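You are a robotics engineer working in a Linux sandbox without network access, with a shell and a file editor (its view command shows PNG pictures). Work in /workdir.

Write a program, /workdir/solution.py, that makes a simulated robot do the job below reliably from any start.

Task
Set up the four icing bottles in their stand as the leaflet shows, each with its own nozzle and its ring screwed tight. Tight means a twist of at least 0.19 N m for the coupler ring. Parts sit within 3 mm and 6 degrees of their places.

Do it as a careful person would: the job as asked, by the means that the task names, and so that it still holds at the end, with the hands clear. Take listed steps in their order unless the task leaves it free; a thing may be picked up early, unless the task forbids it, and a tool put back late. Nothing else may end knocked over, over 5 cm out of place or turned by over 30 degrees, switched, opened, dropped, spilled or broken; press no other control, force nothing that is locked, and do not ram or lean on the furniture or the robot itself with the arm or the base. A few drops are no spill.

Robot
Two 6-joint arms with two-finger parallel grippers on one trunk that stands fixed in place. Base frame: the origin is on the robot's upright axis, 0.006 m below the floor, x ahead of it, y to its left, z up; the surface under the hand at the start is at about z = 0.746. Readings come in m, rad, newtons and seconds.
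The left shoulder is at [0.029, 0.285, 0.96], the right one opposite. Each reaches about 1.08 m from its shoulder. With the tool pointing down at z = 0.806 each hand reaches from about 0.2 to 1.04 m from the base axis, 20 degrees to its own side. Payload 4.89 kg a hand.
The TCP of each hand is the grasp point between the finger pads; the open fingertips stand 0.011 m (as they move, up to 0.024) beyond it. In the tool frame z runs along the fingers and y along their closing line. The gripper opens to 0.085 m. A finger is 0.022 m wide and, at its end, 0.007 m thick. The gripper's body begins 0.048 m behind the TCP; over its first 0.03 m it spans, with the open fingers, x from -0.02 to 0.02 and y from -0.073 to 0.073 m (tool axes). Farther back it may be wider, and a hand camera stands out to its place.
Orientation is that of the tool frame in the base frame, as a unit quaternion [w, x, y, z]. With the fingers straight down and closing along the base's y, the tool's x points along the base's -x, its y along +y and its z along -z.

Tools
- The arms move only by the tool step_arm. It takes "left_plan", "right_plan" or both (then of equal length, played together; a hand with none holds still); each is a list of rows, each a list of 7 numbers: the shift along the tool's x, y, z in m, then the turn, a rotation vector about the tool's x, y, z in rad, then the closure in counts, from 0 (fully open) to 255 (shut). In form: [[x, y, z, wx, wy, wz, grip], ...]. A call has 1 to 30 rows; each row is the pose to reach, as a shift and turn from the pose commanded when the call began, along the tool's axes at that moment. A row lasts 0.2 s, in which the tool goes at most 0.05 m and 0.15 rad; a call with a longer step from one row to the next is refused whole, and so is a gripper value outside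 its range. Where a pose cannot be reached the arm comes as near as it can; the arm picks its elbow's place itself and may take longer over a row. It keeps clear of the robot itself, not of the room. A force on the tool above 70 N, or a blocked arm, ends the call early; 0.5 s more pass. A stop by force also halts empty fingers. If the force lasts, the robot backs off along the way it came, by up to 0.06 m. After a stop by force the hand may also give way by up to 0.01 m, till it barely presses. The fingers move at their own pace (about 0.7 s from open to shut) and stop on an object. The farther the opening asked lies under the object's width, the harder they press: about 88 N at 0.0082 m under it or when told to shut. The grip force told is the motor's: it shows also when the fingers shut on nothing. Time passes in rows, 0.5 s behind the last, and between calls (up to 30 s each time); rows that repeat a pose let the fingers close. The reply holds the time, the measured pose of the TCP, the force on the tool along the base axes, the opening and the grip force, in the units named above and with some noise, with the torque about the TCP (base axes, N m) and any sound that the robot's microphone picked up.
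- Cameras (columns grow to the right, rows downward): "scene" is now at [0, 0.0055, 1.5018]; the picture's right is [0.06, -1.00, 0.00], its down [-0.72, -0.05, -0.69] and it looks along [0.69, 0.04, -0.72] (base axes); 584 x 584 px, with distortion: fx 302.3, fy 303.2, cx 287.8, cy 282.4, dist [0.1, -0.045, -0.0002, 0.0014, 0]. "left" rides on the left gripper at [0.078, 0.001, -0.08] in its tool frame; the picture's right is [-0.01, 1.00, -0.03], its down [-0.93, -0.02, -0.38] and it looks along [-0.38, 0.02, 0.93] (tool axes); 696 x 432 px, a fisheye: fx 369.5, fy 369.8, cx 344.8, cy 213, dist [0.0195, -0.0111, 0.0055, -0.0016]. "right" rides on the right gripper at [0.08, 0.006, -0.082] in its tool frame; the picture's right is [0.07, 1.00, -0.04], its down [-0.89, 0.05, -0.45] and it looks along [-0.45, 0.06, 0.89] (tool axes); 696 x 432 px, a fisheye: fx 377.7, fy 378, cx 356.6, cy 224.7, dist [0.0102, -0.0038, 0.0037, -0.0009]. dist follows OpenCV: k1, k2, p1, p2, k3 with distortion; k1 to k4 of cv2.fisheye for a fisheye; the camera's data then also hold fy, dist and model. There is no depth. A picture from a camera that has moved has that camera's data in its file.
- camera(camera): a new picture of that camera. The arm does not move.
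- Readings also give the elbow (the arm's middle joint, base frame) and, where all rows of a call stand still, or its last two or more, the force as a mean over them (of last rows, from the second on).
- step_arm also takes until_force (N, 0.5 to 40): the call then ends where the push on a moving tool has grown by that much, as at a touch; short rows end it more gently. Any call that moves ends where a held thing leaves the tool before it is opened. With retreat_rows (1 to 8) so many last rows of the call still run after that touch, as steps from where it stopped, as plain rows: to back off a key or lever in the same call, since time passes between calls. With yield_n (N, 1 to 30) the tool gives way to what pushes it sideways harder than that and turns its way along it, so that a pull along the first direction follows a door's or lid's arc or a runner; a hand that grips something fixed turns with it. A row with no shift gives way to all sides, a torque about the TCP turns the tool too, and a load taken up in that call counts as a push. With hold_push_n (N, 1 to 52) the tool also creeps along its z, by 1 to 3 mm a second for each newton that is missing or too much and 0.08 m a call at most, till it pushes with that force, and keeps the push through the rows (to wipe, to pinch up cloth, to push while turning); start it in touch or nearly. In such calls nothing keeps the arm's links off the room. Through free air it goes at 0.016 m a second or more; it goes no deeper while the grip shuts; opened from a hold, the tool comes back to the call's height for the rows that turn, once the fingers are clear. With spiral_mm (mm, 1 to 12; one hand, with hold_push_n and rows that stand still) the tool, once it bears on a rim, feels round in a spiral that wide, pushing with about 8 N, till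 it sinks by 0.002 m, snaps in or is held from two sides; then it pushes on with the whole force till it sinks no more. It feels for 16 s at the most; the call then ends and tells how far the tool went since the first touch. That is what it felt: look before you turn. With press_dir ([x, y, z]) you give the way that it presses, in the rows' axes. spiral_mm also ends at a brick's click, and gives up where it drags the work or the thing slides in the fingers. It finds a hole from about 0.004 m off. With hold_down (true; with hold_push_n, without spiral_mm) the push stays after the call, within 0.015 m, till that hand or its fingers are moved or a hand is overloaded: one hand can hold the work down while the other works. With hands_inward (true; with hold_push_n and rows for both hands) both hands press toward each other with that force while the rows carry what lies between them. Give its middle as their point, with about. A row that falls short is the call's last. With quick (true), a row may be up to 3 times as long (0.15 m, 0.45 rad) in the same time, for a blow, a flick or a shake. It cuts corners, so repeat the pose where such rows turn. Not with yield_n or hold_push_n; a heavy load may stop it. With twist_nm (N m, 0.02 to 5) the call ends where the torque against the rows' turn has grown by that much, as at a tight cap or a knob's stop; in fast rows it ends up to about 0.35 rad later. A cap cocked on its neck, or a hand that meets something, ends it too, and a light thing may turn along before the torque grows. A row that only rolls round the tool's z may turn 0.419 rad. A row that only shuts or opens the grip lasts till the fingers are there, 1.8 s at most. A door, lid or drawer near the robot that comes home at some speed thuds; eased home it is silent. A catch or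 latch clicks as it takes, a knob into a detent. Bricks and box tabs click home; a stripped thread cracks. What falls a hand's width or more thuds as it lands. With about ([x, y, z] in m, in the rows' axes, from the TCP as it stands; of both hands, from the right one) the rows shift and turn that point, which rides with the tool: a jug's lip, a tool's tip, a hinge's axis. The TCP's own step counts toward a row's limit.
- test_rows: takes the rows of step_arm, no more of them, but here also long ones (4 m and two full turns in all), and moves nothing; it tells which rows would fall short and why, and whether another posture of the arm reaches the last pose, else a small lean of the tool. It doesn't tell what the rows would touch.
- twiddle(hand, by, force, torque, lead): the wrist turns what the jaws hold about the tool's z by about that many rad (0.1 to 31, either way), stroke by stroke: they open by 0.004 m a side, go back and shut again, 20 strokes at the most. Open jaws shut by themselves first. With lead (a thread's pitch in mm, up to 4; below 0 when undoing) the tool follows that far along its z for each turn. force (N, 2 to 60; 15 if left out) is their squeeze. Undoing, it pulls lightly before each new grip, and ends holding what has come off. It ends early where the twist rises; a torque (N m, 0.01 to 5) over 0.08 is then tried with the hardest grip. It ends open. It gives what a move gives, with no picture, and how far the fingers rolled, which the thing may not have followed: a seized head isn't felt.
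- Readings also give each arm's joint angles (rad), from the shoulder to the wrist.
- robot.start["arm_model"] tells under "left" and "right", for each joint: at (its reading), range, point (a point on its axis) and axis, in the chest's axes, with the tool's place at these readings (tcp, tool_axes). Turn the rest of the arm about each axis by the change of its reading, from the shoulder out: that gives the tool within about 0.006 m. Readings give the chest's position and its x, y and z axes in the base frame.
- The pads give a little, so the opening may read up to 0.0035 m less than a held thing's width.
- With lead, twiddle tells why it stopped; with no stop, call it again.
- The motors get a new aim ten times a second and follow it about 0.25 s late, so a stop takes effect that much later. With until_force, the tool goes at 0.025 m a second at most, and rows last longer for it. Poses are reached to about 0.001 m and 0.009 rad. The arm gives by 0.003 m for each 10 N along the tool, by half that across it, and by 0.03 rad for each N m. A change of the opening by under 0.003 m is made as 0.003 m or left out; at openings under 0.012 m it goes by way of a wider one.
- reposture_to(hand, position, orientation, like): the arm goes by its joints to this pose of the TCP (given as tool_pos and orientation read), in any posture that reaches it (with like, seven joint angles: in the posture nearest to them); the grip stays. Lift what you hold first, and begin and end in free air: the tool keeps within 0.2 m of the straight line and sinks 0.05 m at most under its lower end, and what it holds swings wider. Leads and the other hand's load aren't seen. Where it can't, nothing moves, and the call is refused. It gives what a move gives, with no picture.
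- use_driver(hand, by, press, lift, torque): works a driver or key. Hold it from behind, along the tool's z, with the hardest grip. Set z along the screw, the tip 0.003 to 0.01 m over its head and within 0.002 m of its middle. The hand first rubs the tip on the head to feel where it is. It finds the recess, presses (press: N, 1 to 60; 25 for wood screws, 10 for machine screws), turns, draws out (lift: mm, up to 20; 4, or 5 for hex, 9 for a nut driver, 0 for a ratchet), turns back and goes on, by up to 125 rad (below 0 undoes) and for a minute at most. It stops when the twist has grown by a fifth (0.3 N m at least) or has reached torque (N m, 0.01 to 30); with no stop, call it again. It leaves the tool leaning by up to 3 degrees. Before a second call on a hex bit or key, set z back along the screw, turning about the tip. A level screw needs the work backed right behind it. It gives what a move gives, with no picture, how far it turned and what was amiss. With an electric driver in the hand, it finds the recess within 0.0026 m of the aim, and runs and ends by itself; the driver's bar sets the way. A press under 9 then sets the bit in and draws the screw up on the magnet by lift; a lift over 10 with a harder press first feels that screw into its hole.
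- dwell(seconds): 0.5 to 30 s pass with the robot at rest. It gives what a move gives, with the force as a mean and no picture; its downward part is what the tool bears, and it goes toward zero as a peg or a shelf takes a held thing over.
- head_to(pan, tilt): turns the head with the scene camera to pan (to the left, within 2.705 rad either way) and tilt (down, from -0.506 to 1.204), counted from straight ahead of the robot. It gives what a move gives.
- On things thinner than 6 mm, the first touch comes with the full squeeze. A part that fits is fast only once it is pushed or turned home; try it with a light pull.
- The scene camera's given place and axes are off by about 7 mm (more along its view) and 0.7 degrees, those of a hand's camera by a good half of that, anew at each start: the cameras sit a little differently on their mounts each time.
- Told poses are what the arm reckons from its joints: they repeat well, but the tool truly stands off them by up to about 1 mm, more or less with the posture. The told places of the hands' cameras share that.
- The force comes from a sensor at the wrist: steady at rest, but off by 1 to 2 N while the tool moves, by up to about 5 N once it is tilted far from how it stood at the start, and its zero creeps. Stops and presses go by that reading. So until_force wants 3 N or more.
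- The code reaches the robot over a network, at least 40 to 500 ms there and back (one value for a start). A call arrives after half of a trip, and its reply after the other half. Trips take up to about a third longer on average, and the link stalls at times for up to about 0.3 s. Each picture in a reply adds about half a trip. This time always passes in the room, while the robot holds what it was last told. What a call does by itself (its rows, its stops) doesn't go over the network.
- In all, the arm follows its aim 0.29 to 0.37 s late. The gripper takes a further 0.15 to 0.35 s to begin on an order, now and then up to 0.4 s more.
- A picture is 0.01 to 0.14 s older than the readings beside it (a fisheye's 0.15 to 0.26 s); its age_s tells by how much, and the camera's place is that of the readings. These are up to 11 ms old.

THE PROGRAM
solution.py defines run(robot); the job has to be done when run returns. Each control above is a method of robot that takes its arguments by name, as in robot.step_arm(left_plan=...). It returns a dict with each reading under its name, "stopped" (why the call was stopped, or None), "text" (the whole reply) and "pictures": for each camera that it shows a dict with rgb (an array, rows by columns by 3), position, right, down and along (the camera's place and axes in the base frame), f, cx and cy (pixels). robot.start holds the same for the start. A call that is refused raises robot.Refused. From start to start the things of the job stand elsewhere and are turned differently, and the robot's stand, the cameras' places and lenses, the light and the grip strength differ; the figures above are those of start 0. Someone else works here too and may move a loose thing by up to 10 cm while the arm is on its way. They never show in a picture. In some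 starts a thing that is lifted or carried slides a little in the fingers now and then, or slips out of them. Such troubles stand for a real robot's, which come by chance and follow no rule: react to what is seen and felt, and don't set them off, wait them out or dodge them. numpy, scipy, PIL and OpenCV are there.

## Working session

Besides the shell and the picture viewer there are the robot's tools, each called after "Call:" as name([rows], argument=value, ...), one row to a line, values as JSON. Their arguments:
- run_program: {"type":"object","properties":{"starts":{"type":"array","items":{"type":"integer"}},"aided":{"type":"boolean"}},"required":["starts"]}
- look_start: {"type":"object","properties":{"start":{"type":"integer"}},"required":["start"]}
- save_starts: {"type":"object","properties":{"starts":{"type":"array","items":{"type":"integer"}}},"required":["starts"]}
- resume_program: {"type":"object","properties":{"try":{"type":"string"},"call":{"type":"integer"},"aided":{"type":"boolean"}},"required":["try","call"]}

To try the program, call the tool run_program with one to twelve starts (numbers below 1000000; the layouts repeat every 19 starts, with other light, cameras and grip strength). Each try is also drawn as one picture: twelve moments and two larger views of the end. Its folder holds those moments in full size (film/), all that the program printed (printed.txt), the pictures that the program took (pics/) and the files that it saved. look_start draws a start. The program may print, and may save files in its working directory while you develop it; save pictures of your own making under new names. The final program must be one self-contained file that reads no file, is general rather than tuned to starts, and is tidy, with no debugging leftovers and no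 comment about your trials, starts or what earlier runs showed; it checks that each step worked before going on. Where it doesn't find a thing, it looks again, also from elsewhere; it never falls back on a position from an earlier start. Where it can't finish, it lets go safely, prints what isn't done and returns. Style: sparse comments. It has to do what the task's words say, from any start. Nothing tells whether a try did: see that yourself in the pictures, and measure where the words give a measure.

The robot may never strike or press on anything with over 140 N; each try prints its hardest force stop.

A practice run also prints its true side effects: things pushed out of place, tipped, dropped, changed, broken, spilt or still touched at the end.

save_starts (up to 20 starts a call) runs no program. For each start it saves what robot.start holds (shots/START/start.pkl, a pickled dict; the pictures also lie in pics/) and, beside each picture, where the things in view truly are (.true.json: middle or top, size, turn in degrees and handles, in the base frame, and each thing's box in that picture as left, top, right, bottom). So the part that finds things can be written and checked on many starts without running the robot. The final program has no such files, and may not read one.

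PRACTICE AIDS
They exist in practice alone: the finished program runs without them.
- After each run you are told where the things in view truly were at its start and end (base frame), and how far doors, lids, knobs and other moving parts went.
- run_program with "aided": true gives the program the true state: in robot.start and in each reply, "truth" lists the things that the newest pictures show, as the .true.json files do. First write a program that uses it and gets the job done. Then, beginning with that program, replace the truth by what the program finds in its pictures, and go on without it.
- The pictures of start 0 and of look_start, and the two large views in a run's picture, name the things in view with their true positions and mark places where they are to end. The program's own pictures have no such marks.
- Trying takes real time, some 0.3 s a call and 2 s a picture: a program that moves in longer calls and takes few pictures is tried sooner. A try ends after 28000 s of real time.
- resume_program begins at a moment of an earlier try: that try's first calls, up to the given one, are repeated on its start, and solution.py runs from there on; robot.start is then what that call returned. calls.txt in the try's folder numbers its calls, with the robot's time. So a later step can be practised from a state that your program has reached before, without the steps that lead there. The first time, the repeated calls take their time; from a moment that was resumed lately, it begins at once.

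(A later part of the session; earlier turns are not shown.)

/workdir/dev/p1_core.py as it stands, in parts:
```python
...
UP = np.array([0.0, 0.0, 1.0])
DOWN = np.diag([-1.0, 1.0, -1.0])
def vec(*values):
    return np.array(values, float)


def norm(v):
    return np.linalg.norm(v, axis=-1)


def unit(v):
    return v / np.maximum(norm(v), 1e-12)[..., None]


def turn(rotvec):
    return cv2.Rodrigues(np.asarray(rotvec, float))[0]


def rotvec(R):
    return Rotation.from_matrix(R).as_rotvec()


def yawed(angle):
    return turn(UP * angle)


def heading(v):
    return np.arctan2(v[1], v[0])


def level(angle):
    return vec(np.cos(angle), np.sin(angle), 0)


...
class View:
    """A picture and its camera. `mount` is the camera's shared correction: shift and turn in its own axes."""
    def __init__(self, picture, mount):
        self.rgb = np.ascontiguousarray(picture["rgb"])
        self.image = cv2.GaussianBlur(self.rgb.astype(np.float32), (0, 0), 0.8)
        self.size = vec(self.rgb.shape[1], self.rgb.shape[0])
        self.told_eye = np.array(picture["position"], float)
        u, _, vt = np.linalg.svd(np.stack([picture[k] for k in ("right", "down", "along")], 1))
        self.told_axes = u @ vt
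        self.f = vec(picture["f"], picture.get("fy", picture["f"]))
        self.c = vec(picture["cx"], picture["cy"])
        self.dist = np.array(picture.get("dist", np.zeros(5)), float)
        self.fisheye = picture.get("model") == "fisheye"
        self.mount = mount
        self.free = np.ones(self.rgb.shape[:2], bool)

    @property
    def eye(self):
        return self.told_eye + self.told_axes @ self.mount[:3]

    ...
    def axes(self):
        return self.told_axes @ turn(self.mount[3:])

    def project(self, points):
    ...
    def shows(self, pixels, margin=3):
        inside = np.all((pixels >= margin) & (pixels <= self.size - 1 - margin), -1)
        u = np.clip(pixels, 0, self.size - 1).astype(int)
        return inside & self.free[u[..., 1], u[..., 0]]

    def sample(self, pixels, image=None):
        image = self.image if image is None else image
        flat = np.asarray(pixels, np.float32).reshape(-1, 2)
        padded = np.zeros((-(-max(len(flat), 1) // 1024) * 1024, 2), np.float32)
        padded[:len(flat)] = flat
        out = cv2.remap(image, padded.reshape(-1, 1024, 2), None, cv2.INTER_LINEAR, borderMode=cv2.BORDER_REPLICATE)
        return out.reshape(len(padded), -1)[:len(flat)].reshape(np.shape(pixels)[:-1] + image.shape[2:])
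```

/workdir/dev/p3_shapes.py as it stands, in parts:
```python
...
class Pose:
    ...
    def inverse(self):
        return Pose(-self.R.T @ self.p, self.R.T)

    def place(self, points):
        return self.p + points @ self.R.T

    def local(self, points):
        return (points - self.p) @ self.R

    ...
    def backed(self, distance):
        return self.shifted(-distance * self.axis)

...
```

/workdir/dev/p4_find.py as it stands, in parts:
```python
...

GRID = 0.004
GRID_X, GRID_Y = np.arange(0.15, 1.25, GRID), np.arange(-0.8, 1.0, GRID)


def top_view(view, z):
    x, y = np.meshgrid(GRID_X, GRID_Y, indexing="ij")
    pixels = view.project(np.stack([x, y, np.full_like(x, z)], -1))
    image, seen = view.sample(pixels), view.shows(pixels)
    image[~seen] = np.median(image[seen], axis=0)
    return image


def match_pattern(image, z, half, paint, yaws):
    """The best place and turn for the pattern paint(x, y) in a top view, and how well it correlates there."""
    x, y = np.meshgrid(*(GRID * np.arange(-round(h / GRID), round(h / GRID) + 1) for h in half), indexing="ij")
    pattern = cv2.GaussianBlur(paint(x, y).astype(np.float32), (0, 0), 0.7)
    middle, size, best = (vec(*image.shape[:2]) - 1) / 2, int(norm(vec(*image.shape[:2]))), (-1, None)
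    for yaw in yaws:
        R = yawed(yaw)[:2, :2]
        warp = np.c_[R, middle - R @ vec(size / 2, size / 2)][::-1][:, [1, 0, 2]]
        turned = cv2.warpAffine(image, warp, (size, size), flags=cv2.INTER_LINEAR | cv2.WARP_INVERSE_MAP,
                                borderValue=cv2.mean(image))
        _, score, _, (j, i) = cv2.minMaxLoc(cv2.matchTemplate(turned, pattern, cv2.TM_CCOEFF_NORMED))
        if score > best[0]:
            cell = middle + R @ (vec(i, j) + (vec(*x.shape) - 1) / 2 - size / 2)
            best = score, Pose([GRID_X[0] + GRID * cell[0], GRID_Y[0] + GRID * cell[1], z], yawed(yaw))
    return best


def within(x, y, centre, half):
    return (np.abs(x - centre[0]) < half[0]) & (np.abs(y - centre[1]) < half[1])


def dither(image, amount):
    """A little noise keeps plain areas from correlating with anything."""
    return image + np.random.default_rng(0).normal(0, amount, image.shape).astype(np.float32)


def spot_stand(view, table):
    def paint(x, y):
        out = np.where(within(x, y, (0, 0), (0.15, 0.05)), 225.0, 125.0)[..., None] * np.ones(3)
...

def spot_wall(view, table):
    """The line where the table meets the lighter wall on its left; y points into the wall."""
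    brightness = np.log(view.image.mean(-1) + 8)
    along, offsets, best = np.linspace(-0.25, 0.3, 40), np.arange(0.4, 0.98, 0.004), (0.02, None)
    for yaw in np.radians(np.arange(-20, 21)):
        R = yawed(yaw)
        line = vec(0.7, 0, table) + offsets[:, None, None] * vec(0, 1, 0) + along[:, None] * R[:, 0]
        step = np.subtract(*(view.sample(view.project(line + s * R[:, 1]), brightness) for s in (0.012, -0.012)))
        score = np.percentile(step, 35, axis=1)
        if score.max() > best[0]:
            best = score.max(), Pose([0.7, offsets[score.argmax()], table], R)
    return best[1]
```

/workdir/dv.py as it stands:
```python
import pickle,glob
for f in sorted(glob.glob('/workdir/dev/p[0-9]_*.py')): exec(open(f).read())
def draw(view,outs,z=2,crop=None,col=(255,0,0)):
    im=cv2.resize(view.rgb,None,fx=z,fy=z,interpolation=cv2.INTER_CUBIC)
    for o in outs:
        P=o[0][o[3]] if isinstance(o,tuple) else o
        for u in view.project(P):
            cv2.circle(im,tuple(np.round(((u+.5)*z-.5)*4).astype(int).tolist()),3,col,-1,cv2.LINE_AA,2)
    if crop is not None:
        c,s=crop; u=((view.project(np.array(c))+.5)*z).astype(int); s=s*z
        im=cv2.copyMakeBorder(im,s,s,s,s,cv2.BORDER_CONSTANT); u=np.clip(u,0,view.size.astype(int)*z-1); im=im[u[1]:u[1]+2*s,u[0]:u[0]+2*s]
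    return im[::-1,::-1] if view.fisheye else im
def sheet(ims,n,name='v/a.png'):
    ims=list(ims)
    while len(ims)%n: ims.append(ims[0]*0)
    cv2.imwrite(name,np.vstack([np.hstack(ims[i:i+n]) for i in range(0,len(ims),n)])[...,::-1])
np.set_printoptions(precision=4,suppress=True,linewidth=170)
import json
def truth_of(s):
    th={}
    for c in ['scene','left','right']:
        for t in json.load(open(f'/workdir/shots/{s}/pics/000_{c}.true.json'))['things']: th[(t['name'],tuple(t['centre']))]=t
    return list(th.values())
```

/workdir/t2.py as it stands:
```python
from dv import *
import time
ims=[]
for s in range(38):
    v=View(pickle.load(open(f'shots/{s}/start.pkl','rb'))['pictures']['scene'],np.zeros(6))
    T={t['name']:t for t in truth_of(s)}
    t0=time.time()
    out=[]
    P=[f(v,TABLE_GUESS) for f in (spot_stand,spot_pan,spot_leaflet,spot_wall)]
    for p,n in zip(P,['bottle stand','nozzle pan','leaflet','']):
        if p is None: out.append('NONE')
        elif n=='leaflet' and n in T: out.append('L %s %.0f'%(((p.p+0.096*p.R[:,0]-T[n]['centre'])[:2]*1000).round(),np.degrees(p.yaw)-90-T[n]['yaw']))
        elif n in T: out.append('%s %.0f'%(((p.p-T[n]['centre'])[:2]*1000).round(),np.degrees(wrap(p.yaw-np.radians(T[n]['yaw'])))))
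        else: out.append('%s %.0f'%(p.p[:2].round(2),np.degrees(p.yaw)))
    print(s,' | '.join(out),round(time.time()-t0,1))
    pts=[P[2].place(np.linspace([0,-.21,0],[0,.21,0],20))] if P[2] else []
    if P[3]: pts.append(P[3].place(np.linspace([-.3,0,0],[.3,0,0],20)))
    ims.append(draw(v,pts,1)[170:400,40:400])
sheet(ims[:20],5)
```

View /workdir/v/a.png

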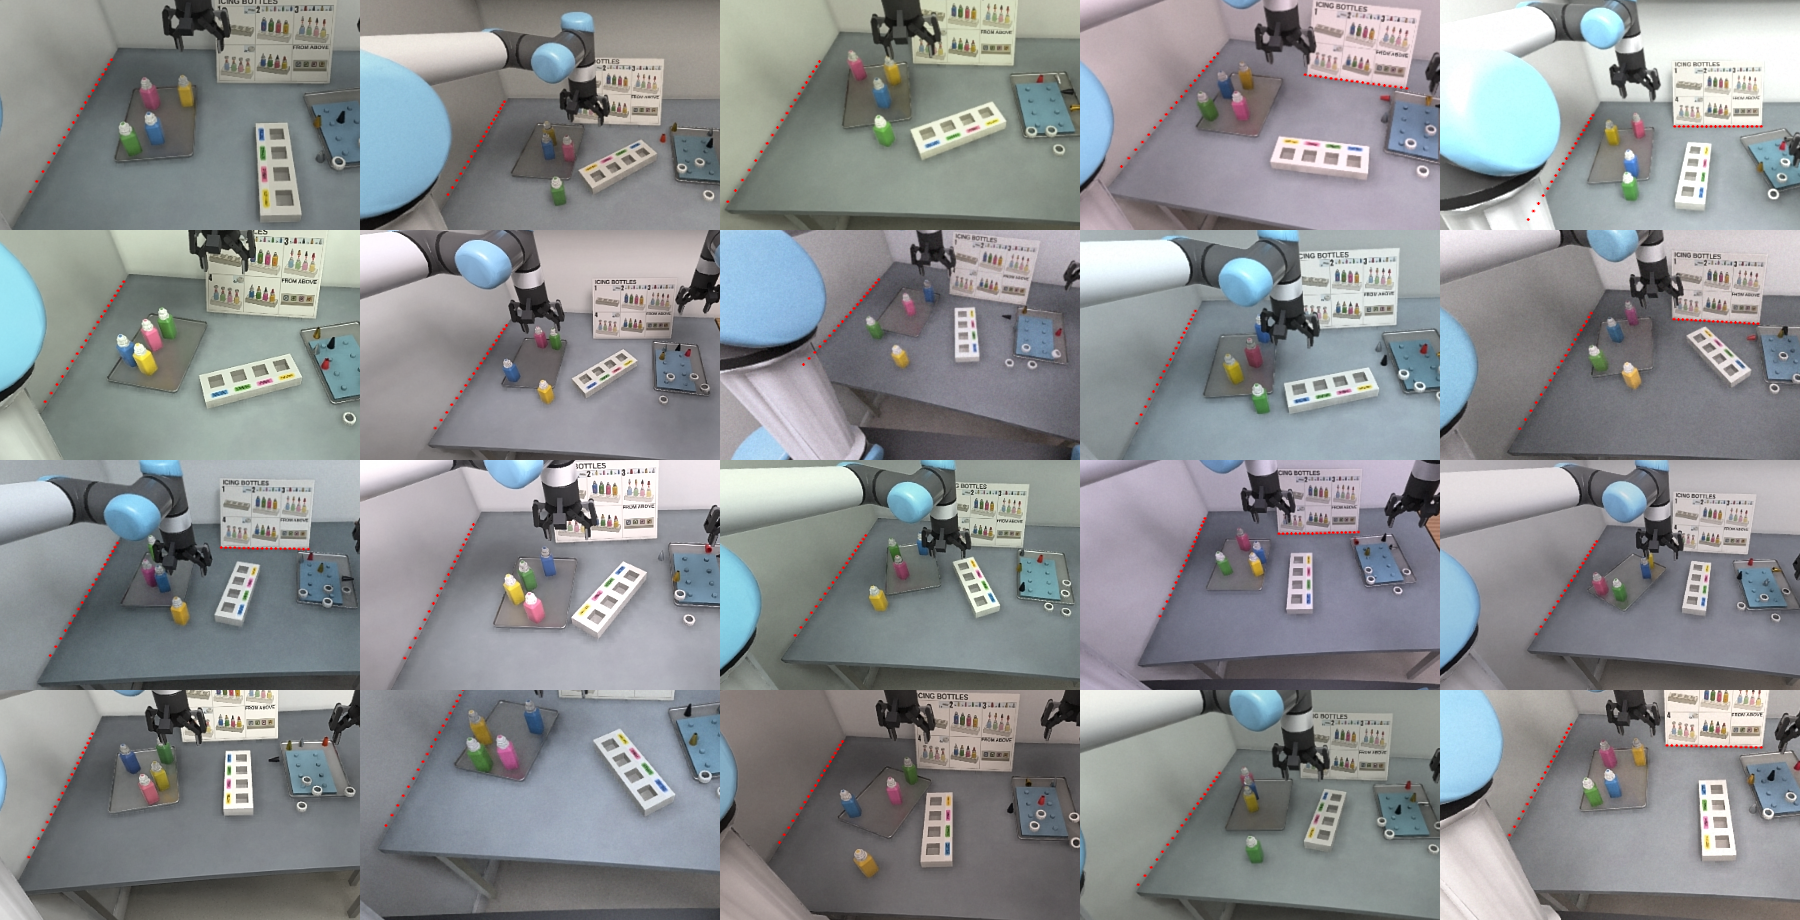

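```bash
cd /workdir; df -h . | tail -1; python3 - <<'E'
s=open('dev/p4_find.py').read()
a=s.index('GRID = 0.004'); b=s.index('def spot_wall')
s=s[:a]+'''GRID = 0.004


def match_pattern(view, image, z, area, half, paint, yaws, noise):
    """Where the level pattern paint(x, y) at height z correlates best with the image, and how well."""
    def cells(reach):
        return np.meshgrid(*(GRID * np.arange(-round(r / GRID), round(r / GRID) + 1) for r in reach), indexing="ij")

    pattern = cv2.GaussianBlur(paint(*cells(half)).astype(np.float32), (0, 0), 0.7)
    middle, reach = np.mean(area, 1), np.ptp(area, axis=1) / 2
    x, y = cells([norm(reach) + max(half)] * 2)
    pixels = view.project(np.stack([x + middle[0], y + middle[1], np.full_like(x, z)], -1))
    top, seen = view.sample(pixels, image), view.shows(pixels)
    top[~seen] = np.median(top[seen], axis=0)
    grain = np.random.default_rng(0).normal(0, noise, top.shape).astype(np.float32)
    inner = tuple(slice(n // 2, -(n // 2)) for n in pattern.shape[:2])
    spots, best = np.stack([x[inner], y[inner]], -1), (-1, None)
    for yaw in yaws:
        warp = cv2.getRotationMatrix2D(((len(x) - 1) / 2,) * 2, -np.degrees(yaw), 1)
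        scores = cv2.matchTemplate(cv2.warpAffine(top, warp, x.shape, borderMode=cv2.BORDER_REPLICATE) + grain,
                                   pattern, cv2.TM_CCOEFF_NORMED)
        places = spots @ yawed(yaw)[:2, :2].T
        scores[np.any(np.abs(places) > reach, -1)] = -1
        at = np.unravel_index(scores.argmax(), scores.shape)
        if scores[at] > best[0]:
            best = scores[at], Pose([*(middle + places[at]), z], yawed(yaw))
    return best


def within(x, y, centre, half):
    return (np.abs(x - centre[0]) < half[0]) & (np.abs(y - centre[1]) < half[1])


def spot_stand(view, table):
    def paint(x, y):
        out = np.where(within(x, y, (0, 0), (0.15, 0.05)), 225.0, 125.0)[..., None] * np.ones(3)
        for at, rgb in zip(POCKET_X, LABEL_RGB):
            out[within(x, y, (at, POCKET_Y), (POCKET_HALF, POCKET_HALF))] = 125
            out[within(x, y, (at, -0.0335), (0.025, 0.008))] = rgb * 0.85
        return out

    score, pose = match_pattern(view, view.image, table + STAND_HEIGHT, [(0.3, 0.95), (-0.4, 0.45)], (0.175, 0.075),
                                paint, np.radians(np.arange(0, 360, 4)), 4)
    return pose if score > 0.45 else None


def spot_pan(view, table):
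    def paint(x, y):
        return np.where(within(x, y, MAT_AT, MAT_HALF), 1.0, np.where(within(x, y, (0, 0), PAN_HALF), -0.6, 0.0))

    blueness = np.log((view.image[..., 2] + 8) / (view.image[..., 0] + 8))
    ground = vec(*itertools.product(np.linspace(0.4, 0.85, 15), np.linspace(-0.35, 0.45, 15), [table]))
    blueness = np.clip(blueness - np.median(view.sample(view.project(ground), blueness)), -0.2, 0.3)
    score, pose = match_pattern(view, blueness, table + PAN_RIM, [(0.4, 1.0), (-0.6, 0.2)], PAN_HALF + 0.02,
                                paint, np.radians(np.arange(0, 360, 4)), 0.03)
    return pose if score > 0.45 else None


def spot_leaflet(view, table):
    """The middle of the leaflet's lower edge; x points away from its face."""
    def paint(x, y):
        return ((x > 0) & (np.abs(y) < 0.21 + 0.08 * x)) * 1.0

    score, pose = match_pattern(view, np.log(view.image.min(-1) + 8), table, [(0.7, 1.15), (-0.4, 0.4)], (0.04, 0.26),
                                paint, np.radians(np.arange(-24, 25, 2)), 0.06)
    return pose if score > 0.5 else None


'''+s[b:]
open('dev/p4_find.py','w').write(s)
s=open('dev/p1_core.py').read()
s=s.replace("        self.free = np.ones(self.rgb.shape[:2], bool)\n","""        self.free = np.ones(self.rgb.shape[:2], np.uint8)

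    def block(self, points, margin):
        hull = cv2.convexHull(np.round(self.project(points)).astype(np.int32))
        cv2.fillConvexPoly(self.free, hull, 0)
        cv2.polylines(self.free, [hull], True, 0, 2 * margin + 1)
""").replace("return inside & self.free[u[..., 1], u[..., 0]]","return inside & (self.free[u[..., 1], u[..., 0]] > 0)")
open('dev/p1_core.py','w').write(s)
E
python3 t2.py | cut -c1-90
cat > dev/p6_arm.py <<'E'


# The arms

UPPER_ARM, FOREARM, WRIST_SIDE, WRIST_LINK, HAND_LENGTH = 0.425, 0.392, 0.134, 0.1, 0.242
ROLL_LIMIT = 2.95
OPEN = 0.085


class Stuck(Exception):
    """A step cannot be done."""


def fingertip(opening):
    """How far the fingertips stand beyond the TCP."""
    return np.sqrt(0.0575 ** 2 - (opening / 2 - 0.0057) ** 2) - 0.033


def counts(opening):
    return float(np.interp(opening, (0, 0.0083, 0.0182, 0.0323, 0.0452, 0.0584, 0.0723, 0.085),
                           (255, 230, 200, 160, 120, 80, 40, 0)))


def finger_parts(opening):
    """Pad and linkage of the finger on +y, as balls (x, y, z, radius) in the tool's axes."""
    y, z = opening * 500, fingertip(opening) * 1000
    rim = [(0, 0), (3.5, 0), (7, 0), (7, 3), (10, 6)] + [(13.5, d) for d in (6, 10, 14, 19, 25, 31)] \
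        + [(0, d) for d in (4, 9, 15, 22, 30, 37)]
    pad = [(x, y + out, z - back, 0) for x in np.linspace(-11, 11, 7) for out, back in rim]
    links = [(x, *at, 7) for x in (-12.5, 0, 12.5) for at in np.linspace((y + 7.5, z - 44.5), (13, -77), 6)]
    links += [(x, y + 17, z - 49, 7) for x in (-7, 7)]
    links += [(x, *at, 8) for x in (-10, 10) for at in np.linspace((y + 25, z - 53), (62, -72 - y / 3), 5)]
    return vec(*pad) / 1000, vec(*links) / 1000


PALM = vec(*[(x, y, -58, 10) for x in (-8, 8) for y in (-12, 0, 12)], (0, 25, -80, 19), (0, -25, -80, 19),
           (0, 0, -118, 38), (0, 0, -150, 38), (0, 0, -190, 42), (0, 0, -242, 45), (0, 0, -270, 45), (52, 0, -115, 12),
           *[(-45, y, z, 15) for y in (-7, 7) for z in (-94, -113)]) / 1000


class Posture:
    """How an arm stands for a pose of its tool."""

    def __init__(self, arm, tool):
        centre = tool.p - HAND_LENGTH * tool.axis - arm.base
        self.bearing = heading(centre) + arm.sign * np.arcsin(min(1, WRIST_SIDE / norm(centre[:2])))
        M = yawed(-self.bearing) @ tool.R @ DOWN
        self.pitch, self.lean = np.arctan2(M[0, 2], M[2, 2]), -np.arcsin(np.clip(M[1, 2], -1, 1))
        self.roll = np.arctan2(M[1, 0], M[1, 1])
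        out, side = level(self.bearing), arm.sign * level(self.bearing + np.pi / 2)
        link = np.cos(self.pitch) * out - np.sin(self.pitch) * UP
        wrist = centre - WRIST_LINK * link + WRIST_SIDE * side
        self.span = np.hypot(wrist @ out, wrist[2])
        lift = np.arctan2(wrist[2], wrist @ out) + np.arccos(np.clip(
            (UPPER_ARM ** 2 + self.span ** 2 - FOREARM ** 2) / (2 * UPPER_ARM * self.span), -1, 1))
        elbow = UPPER_ARM * (np.cos(lift) * out + np.sin(lift) * UP)
        self.forearm = arm.base + np.linspace(wrist, elbow, 8)
        joints = [centre - k * link for k in (0.05, 0.1, 0.12)] + [wrist - 0.065 * side, wrist + 0.012 * side]
        self.balls = np.c_[np.vstack([arm.base + np.array(joints), self.forearm]), np.r_[[0.047] * 12, 0.07]]
        self.possible = (0.24 < self.span < UPPER_ARM + FOREARM - 0.008 and abs(self.roll) < ROLL_LIMIT
                         and abs(self.lean) < 1.2 and -1.75 < self.pitch < 1.3 and centre @ out > 0.2)

    @property
    def angles(self):
        return vec(self.bearing, self.pitch, self.lean, self.roll)

    @property
    def strain(self):
        return (max(0, self.span - 0.78) / 0.03) ** 2 + (max(0, abs(self.lean) - 0.8) / 0.4) ** 2 \
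            + (max(0, abs(self.roll) - 1.6) / 1.5) ** 2


def from_angles(bearing, pitch, lean, roll):
    return yawed(bearing) @ turn([0, pitch, 0]) @ turn([lean, 0, 0]) @ yawed(roll) @ DOWN


def eased(length, step):
    """Fractions of a move, row by row, with a soft start and end."""
    n = int(np.ceil(length / step))
    speeds = np.r_[0.35, 0.7, np.ones(n - 2), 0.7, 0.35] if n > 2 else np.r_[0.5, np.ones(max(n - 1, 0)), 0.5]
    return np.cumsum(speeds) / speeds.sum()


class Link:
    """The robot and its latest readings."""

    def __init__(self, robot):
        self.robot, self.state = robot, dict(robot.start)

    def call(self, name, **arguments):
        try:
            reply = getattr(self.robot, name)(**arguments)
        except self.robot.Refused as refusal:
            raise Stuck(f"{name} was refused: {refusal}") from refusal
        self.state.update(reply)
        return reply


class Arm:
    def __init__(self, link, side):
        self.link, self.side, self.sign = link, side, 1 if side == "left" else -1
        self.base = vec(*link.state["arm_model"][side]["point"][0]) + link.state["chest position"]
        self.mount = np.zeros(6)
        view = View(link.state["pictures"][side], self.mount)
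        self.told_camera = self.tool.inverse() @ Pose(view.eye, view.axes)
        self.asked = OPEN
        self.load = None

    def reading(self, name):
        return np.array(self.link.state[f"{self.side}_{name}"], float)

    @property
    def tool(self):
        return Pose(self.reading("tool_pos"), Rotation.from_quat(np.roll(self.reading("orientation"), -1)).as_matrix())

    @property
    def opening(self):
        return float(np.clip(self.reading("grip_width"), 0, OPEN))

    @property
    def camera(self):
        return self.told_camera @ Pose(self.mount[:3], turn(self.mount[3:]))

    def hand_balls(self, opening):
        finger = np.vstack(finger_parts(opening))
        return np.vstack([finger, finger * (1, -1, 1, 1), PALM, [*self.camera.backed(0.014).p, 0.023]])

    def picture(self, fingers=True):
        """A picture of the hand's camera; with fingers, what they hide is marked."""
        view = View(self.link.call("camera", camera=self.side)["pictures"][self.side], self.mount)
        view.tool = Pose(view.told_eye, view.told_axes) @ self.told_camera.inverse()
        if fingers:
            for balls, mirror in itertools.product(finger_parts(self.opening), (1, -1)):
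                points = np.vstack([balls[:, :3] + balls[:, 3:] * d for d in np.vstack([np.eye(3), -np.eye(3)])])
                view.block(view.tool.place(points * (1, mirror, 1)), 6 if self.mount.any() else 22)
        return view

    def follow(self, poses, **options):
        """Takes the tool through these poses, a row each; returns why it stopped, if it did."""
        while poses:
            start, rows = self.tool, []
            for pose in poses[:30]:
                step = start.inverse() @ pose
                if norm(rotvec(step.R)) > 2.8:
                    break
                rows.append([*map(float, step.p), *map(float, rotvec(step.R)), counts(self.asked)])
            poses = poses[len(rows):]
            stopped = self.link.call("step_arm", **{f"{self.side}_plan": rows}, **options)["stopped"]
            if stopped:
                return stopped
        return None

    def line(self, goal, step=0.03, rest=1, **options):
        """A straight move, for short ways and small turns."""
        start = self.tool
        spin = rotvec(start.R.T @ goal.R)
        parts = eased(max(norm(goal.p - start.p), norm(spin) * step / 0.08), step)
        return self.follow([Pose(start.p + s * (goal.p - start.p), start.R @ turn(s * spin)) for s in parts]
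                           + [goal] * rest, **options)

    def settle(self, goal, **options):
        if norm(goal.p - self.tool.p) > 0.0003 or norm(rotvec(self.tool.R.T @ goal.R)) > 0.004:
            return self.line(goal, **options)
        return None

    def grip(self, opening):
        self.asked = opening
        self.link.call("step_arm", **{f"{self.side}_plan": [[0, 0, 0, 0, 0, 0, counts(opening)]] * 2})
E
cat > dev/p7_world.py <<'E'


# What is known of the table, and the ways through it

def box_distance(points, centre, half):
    q = np.abs(points - centre) - half
    return norm(np.maximum(q, 0)) + np.minimum(q.max(-1), 0)


def prism_distance(sideways, z, low, high):
    upward = np.maximum(low - z, z - high)
    return np.hypot(np.maximum(sideways, 0), np.maximum(upward, 0)) + np.minimum(np.maximum(sideways, upward), 0)


class World:
    def __init__(self, arms):
        self.arms, self.table = arms, TABLE_GUESS
        self.stand = self.pan = self.leaflet = self.wall = None
        self.parts = []
        self.unknown_below = 0.14
        self.doubt = 0.035

    def distance(self, points, skip=()):
        """Distance from each point to the nearest thing."""
        d = points[:, 2] - self.table - self.unknown_below
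        q = self.wall.local(points)
        d = np.minimum(d, -q[:, 1] - self.doubt)
        d = np.minimum(d, prism_distance(q[:, 1] + 1.22, q[:, 2], -1, 0.09))
        q = self.leaflet.local(points)
        d = np.minimum(d, 0.2 - q[:, 0])
        face = np.maximum(0.437 * q[:, 2] - 0.899 * q[:, 0], np.abs(q[:, 1]) - 0.21)
        d = np.minimum(d, np.maximum(face, q[:, 2] - 0.27) - self.doubt)
        low = np.flatnonzero(points[:, 2] < self.table + 0.3)
        points, near = points[low], d[low]
        if self.stand not in skip:
            near = np.minimum(near, box_distance(self.stand.local(points), (0, 0, -0.02), (0.15, 0.05, 0.02)))
        if self.pan is not None:
            q = self.pan.local(points)
            z, edge = q[:, 2] + PAN_RIM, box_distance(q[:, :2], 0, PAN_HALF - 0.012) - 0.012
            peg = norm(q[:, None, :2] - PEGS).min(1) - 0.0075
            for sideways, top in ((edge, PAN_FLOOR), (np.abs(edge + 0.003) - 0.003, PAN_RIM), (peg, PEG_TOP),
                                  (box_distance(q[:, :2], MAT_AT, MAT_HALF), PAN_RIM)):
                near = np.minimum(near, prism_distance(sideways, z, -1, top))
        for part in self.parts:
            if part.pose is not None and part not in skip:
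                close = norm(points - part.middle) < 0.2
                near[close] = np.minimum(near[close], part.distance(points[close]))
        d[low] = near
        return d

    def floor(self, points):
        """Height of whatever level surface lies under each point."""
        z = np.full(points.shape[:-1], self.table)
        if self.pan is not None:
            x, y, _ = np.moveaxis(self.pan.local(points), -1, 0)
            z = z + np.where(within(x, y, MAT_AT, MAT_HALF), PAN_RIM, PAN_FLOOR * within(x, y, (0, 0), PAN_HALF))
        x, y, _ = np.moveaxis(self.stand.local(points), -1, 0)
        return np.where(within(x, y, (0, 0), (0.15, 0.05)), self.stand.p[2], z)

    def gaps(self, arm, tools, opening, skip=(), load=None):
        """Least gap to anything at each pose of the tool; -1 where the arm cannot stand so."""
        hand = arm.hand_balls(opening)
        bulk = hand[hand[:, 3] > 0.011]
        # Fingertips may come close to things; the rest of the arm keeps further off.
        hand[:, 3] += np.where(hand[:, 3] > 0.011, 0.005, 0)
        if load is not None:
            hand = np.vstack([hand, load])
        other = next(a for a in self.arms if a is not arm)
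        others = np.vstack([Posture(other, other.tool).balls, np.c_[other.tool.place(bulk[:, :3]), bulk[:, 3]],
                            [*other.tool.p, 0.06]])
        gaps = np.full(len(tools), -1.0)
        postures = [(i, Posture(arm, tool)) for i, tool in enumerate(tools)]
        postures = [(i, posture) for i, posture in postures if posture.possible]
        for first in range(0, len(postures), 100):
            batch = postures[first:first + 100]
            balls = np.array([np.vstack([np.c_[tools[i].place(hand[:, :3]), hand[:, 3]], p.balls + (0, 0, 0, 0.01)])
                              for i, p in batch])
            least = (self.distance(balls[..., :3].reshape(-1, 3), skip).reshape(len(batch), -1) - balls[..., 3]).min(1)
            for (i, posture), own, gap in zip(batch, balls, least):
                own = own[own[:, 3] > 0.012]
                apart = (norm(own[:, None, :3] - others[:, :3]) - own[:, 3:] - others[:, 3]).min() - 0.02
                front = own[:len(bulk)][bulk[:, 2] > -0.16]
                folded = (norm(front[:, None, :3] - posture.forearm) - front[:, 3:]).min() - 0.055
                gaps[i] = min(gap, apart, max(folded, 0.03) if folded > 0 else folded)
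        return gaps

    def route(self, arm, goal, opening):
        """Rows of a clear way to the goal, as low as will do, or None."""
        start = arm.tool
        first, last = Posture(arm, start).angles, Posture(arm, goal).angles
        load, skip = (arm.load.balls(), (arm.load.part,)) if arm.load else (None, ())
        ends = self.gaps(arm, [start, goal], opening, skip, load)
        ends[0] = ends[0] if ends[0] > -1 else 0.01
        pace = 0.75 if arm.load else 1.0

        def leg(a, b, s0, s1):
            spin = np.abs(last - first) * (s1 - s0)
            length = max(norm(b - a), (norm(spin[1:]) + spin[0]) * 0.045 / 0.135)
            if length < 0.001:
                return []
            return [Pose(a + s * (b - a), from_angles(*(first + (s0 + s * (s1 - s0)) * (last - first))))
                    for s in eased(length, 0.045 * pace)]

        def via(p, height, inward):
            return vec(*(p - inward * unit(p - arm.base))[:2], max(p[2], height))

        low, high = sorted((start.p[2], goal.p[2]))
        options = [(low, 0)] + [(high + rise, inward) for rise in (0, 0.03, 0.06, 0.1, 0.15, 0.22)
                                for inward in (0, 0.04, 0.1)]
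        best = -np.inf, None
        for height, inward in options:
            a, b = via(start.p, height, inward), via(goal.p, height, inward)
            rows = leg(start.p, a, 0, 0) + leg(a, b, 0, 1) + leg(b, goal.p, 1, 1) + [goal]
            halves = [Pose((u.p + v.p) / 2, u.R @ turn(rotvec(u.R.T @ v.R) / 2)) for u, v in zip([start] + rows, rows)]
            way = np.array([pose.p for pose in rows + halves])
            need = np.minimum(0.022, np.minimum(ends[0] + 0.2 * norm(way - start.p), ends[1] + 0.2 * norm(way - goal.p)))
            spare = (self.gaps(arm, rows + halves, opening, skip, load) - need).min()
            if spare > -0.003:
                return rows
            best = max(best, (spare, rows), key=lambda option: option[0])
        return best[1] if best[0] > -0.01 else None

    def viewpoints(self, arm, target, distance, tilts, step=30):
        """Clear poses of the tool from which its camera looks at the target."""
        tools = []
        for tilt, bearing in itertools.product(tilts, np.radians(np.arange(-180, 180, step))):
            R = yawed(bearing) @ turn([0, -tilt, 0]) @ DOWN
            tools.append(Pose(target - R @ (arm.camera.p + distance * arm.camera.axis), R))
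        return [tool for tool, gap in zip(tools, self.gaps(arm, tools, OPEN)) if gap > 0.015]
E
```

```text
/dev/vda        252G  1.7G   80G   3% /
0 [12. -5.] -1 | [ 18. -14.] -1 | [ 0.9  -0.03] 4 | [0.7  0.63] 1 1.9
1 [5. 2.] 1 | [ 5. -8.] 1 | [0.95 0.24] 12 | [0.7 0.8] 14 1.8
2 [7. 7.] 2 | [ 4. 10.] 0 | [ 0.94 -0.06] -6 | [0.7  0.57] -7 1.9
3 [-25.   6.] 1 | [-34.  20.] 0 | [0.87 0.  ] -6 | [0.7  0.66] -7 1.9
4 [32. -4.] -2 | [30. -0.] 2 | [1.04 0.15] 12 | [0.7  0.73] 11 1.9
5 [6. 1.] -1 | [ 6. -1.] 1 | L [13. -5.] 0 | [0.7  0.67] 0 1.9
6 [-20.  -5.] -2 | [-28.   9.] 0 | L [-24.  45.] 0 | [0.7  0.53] -9 1.9
7 [-6. -1.] 0 | [-11.   6.] 0 | [ 0.88 -0.01] -8 | [0.7  0.68] -9 1.9
8 [16. -3.] 1 | [18. -5.] 1 | [ 0.99 -0.1 ] 12 | [0.7 0.7] 8 1.8
9 [16. -1.] 0 | [ 7. -6.] 1 | [ 0.88 -0.12] -10 | [0.7  0.54] -7 1.8
10 [10. -3.] 1 | [ 1. -7.] 1 | [1.01 0.01] 2 | [0.7 0.7] 5 1.8
11 [-18.   2.] 1 | [-21.  11.] 0 | [ 0.88 -0.03] 2 | [0.7  0.54] -2 1.9
12 [5. 6.] 1 | [-4.  5.] -1 | [ 1.1  -0.05] -2 | [0.7  0.66] -1 1.8
13 [-5.  1.] -2 | [-17.   5.] 2 | [ 0.89 -0.  ] 2 | [0.7  0.61] 3 2.0
14 [-11.  -6.] 1 | [-20.  -2.] -0 | [ 0.94 -0.16] 2 | [0.7  0.59] -2 1.9
15 [-14.  11.] 1 | [-20.  14.] -1 | [0.97 0.11] 6 | [0.7 0.7] 5 1.9
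16 [ -8. -17.] -1 | [ -9. -14.] -2 | [ 0.92 -0.03] -2 | [0.7  0.56] -6 1.9
17 [ 8. 13.] -1 | [10.  4.] 1 | L [22.  5.] 0 | [0.7  0.74] 4 1.9
18 [ 9. -6.] 2 | [8. 1.] 5 | [0.99 0.01] 2 | [0.7  0.64] -2 1.9
19 [12. -9.] -1 | [ 14. -15.] -1 | [ 0.9  -0.03] 2 | [0.7  0.64] 2 1.8
20 [-14.  -8.] 1 | [-20.  -4.] 1 | [0.95 0.16] 18 | [0.7  0.78] 13 1.8
21 [ 7. 15.] -2 | [ 4. 18.] 0 | L [15. 12.] -1 | [0.7  0.59] -8 1.7
22 [15.  5.] 1 | [23. -3.] 0 | [ 0.94 -0.02] -4 | [0.7  0.69] -5 1.6
23 [23. 13.] 2 | [29. 19.] 6 | [1.03 0.18] 12 | [0.7  0.77] 12 1.6
24 [-0. -6.] -1 | [-0. -7.] 1 | L [ 5. -2.] 0 | [0.7  0.66] 0 1.6
25 [-4. -7.] 2 | [-6. -3.] 0 | [ 0.89 -0.2 ] -2 | [0.7  0.55] -7 1.8
26 [2. 4.] 0 | [-3.  5.] 0 | [ 0.89 -0.  ] -6 | [0.7  0.69] -9 1.8
27 [-4. -7.] 1 | [-11.  -4.] 1 | [0.93 0.03] 10 | [0.7  0.68] 6 1.8
28 [-3. -8.] 0 | [ -6. -16.] 1 | [ 0.86 -0.13] -10 | [0.7  0.52] -8 1.8
29 [31.  6.] 1 | [41. -8.] 1 | [1.05 0.01] 4 | [0.7  0.74] 6 1.9
30 [ 4. 12.] 1 | [ 1. 13.] 0 | [ 0.92 -0.02] 0 | [0.7  0.57] -2 1.9
31 [7. 3.] 1 | [0. 1.] -1 | [0.94 0.01] 0 | [0.7  0.64] -2 1.8
32 [  9. -15.] 2 | [  6. -11.] 2 | [ 0.9  -0.01] 2 | [0.7  0.59] 3 1.8
33 [-3. -7.] 1 | [-11.  -5.] -0 | [ 0.95 -0.07] 0 | [0.7  0.59] -2 1.8
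34 [7. 0.] 1 | [ 8. -2.] -1 | [1.01 0.1 ] 8 | [0.7  0.69] 6 1.9
35 [ 2. -2.] -1 | [ 7. -9.] -2 | [ 0.93 -0.01] -4 | [0.7  0.58] -5 1.8
36 [-11.   7.] -1 | [-14.   9.] 1 | L [-10.   3.] 0 | [0.7  0.72] 3 1.8
37 [ 5. -9.] 2 | [ 5. -4.] 5 | [ 0.98 -0.08] 4 | [0.7  0.63] -2 1.8
```

```bash
cd /workdir && ls -la . dev runs 2>/dev/null | head -100 && wc -l dev/*.py
```

```text
.:
total 56
drwxr-xr-x  8 agent agent 4096 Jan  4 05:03 .
drwxr-xr-x 22 root  root  4096 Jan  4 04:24 ..
drwxr-xr-x  2 agent agent 4096 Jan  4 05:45 dev
-rw-r--r--  1 agent agent 1199 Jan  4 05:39 dv.py
drwxr-xr-x  2 agent agent 4096 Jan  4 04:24 pics
drwxr-xr-x  7 agent agent 4096 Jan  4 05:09 runs
drwxr-xr-x 40 agent agent 4096 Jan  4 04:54 shots
-rw-r--r--  1 agent agent 2103 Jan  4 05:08 solution.py
drwxr-xr-x  3 agent agent 4096 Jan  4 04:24 start0
-rw-r--r--  1 agent agent  900 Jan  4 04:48 survey.py
-rw-r--r--  1 agent agent 1545 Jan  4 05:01 t1.py
-rw-r--r--  1 agent agent 1027 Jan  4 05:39 t2.py
drwxr-xr-x  2 agent agent 4096 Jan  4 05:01 v

dev:
total 56
drwxr-xr-x 2 agent agent 4096 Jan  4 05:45 .
drwxr-xr-x 8 agent agent 4096 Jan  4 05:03 ..
-rw-r--r-- 1 agent agent 1256 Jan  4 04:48 base0.py
-rw-r--r-- 1 agent agent 4941 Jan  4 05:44 p1_core.py
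-rw-r--r-- 1 agent agent 7120 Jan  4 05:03 p2_fit.py
-rw-r--r-- 1 agent agent 2750 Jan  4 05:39 p3_shapes.py
-rw-r--r-- 1 agent agent 4129 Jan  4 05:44 p4_find.py
-rw-r--r-- 1 agent agent 7423 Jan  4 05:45 p6_arm.py
-rw-r--r-- 1 agent agent 6987 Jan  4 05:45 p7_world.py

runs:
total 28
drwxr-xr-x 7 agent agent 4096 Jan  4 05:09 .
drwxr-xr-x 8 agent agent 4096 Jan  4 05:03 ..
drwxr-xr-x 3 agent agent 4096 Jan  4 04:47 002_start1
drwxr-xr-x 4 agent agent 4096 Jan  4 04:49 003_start0
drwxr-xr-x 4 agent agent 4096 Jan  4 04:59 005_start0
drwxr-xr-x 4 agent agent 4096 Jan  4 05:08 006_start0
drwxr-xr-x 4 agent agent 4096 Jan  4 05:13 007_start0
   27 dev/base0.py
  144 dev/p1_core.py
  133 dev/p2_fit.py
   73 dev/p3_shapes.py
   84 dev/p4_find.py
  168 dev/p6_arm.py
  129 dev/p7_world.py
  758 total
```

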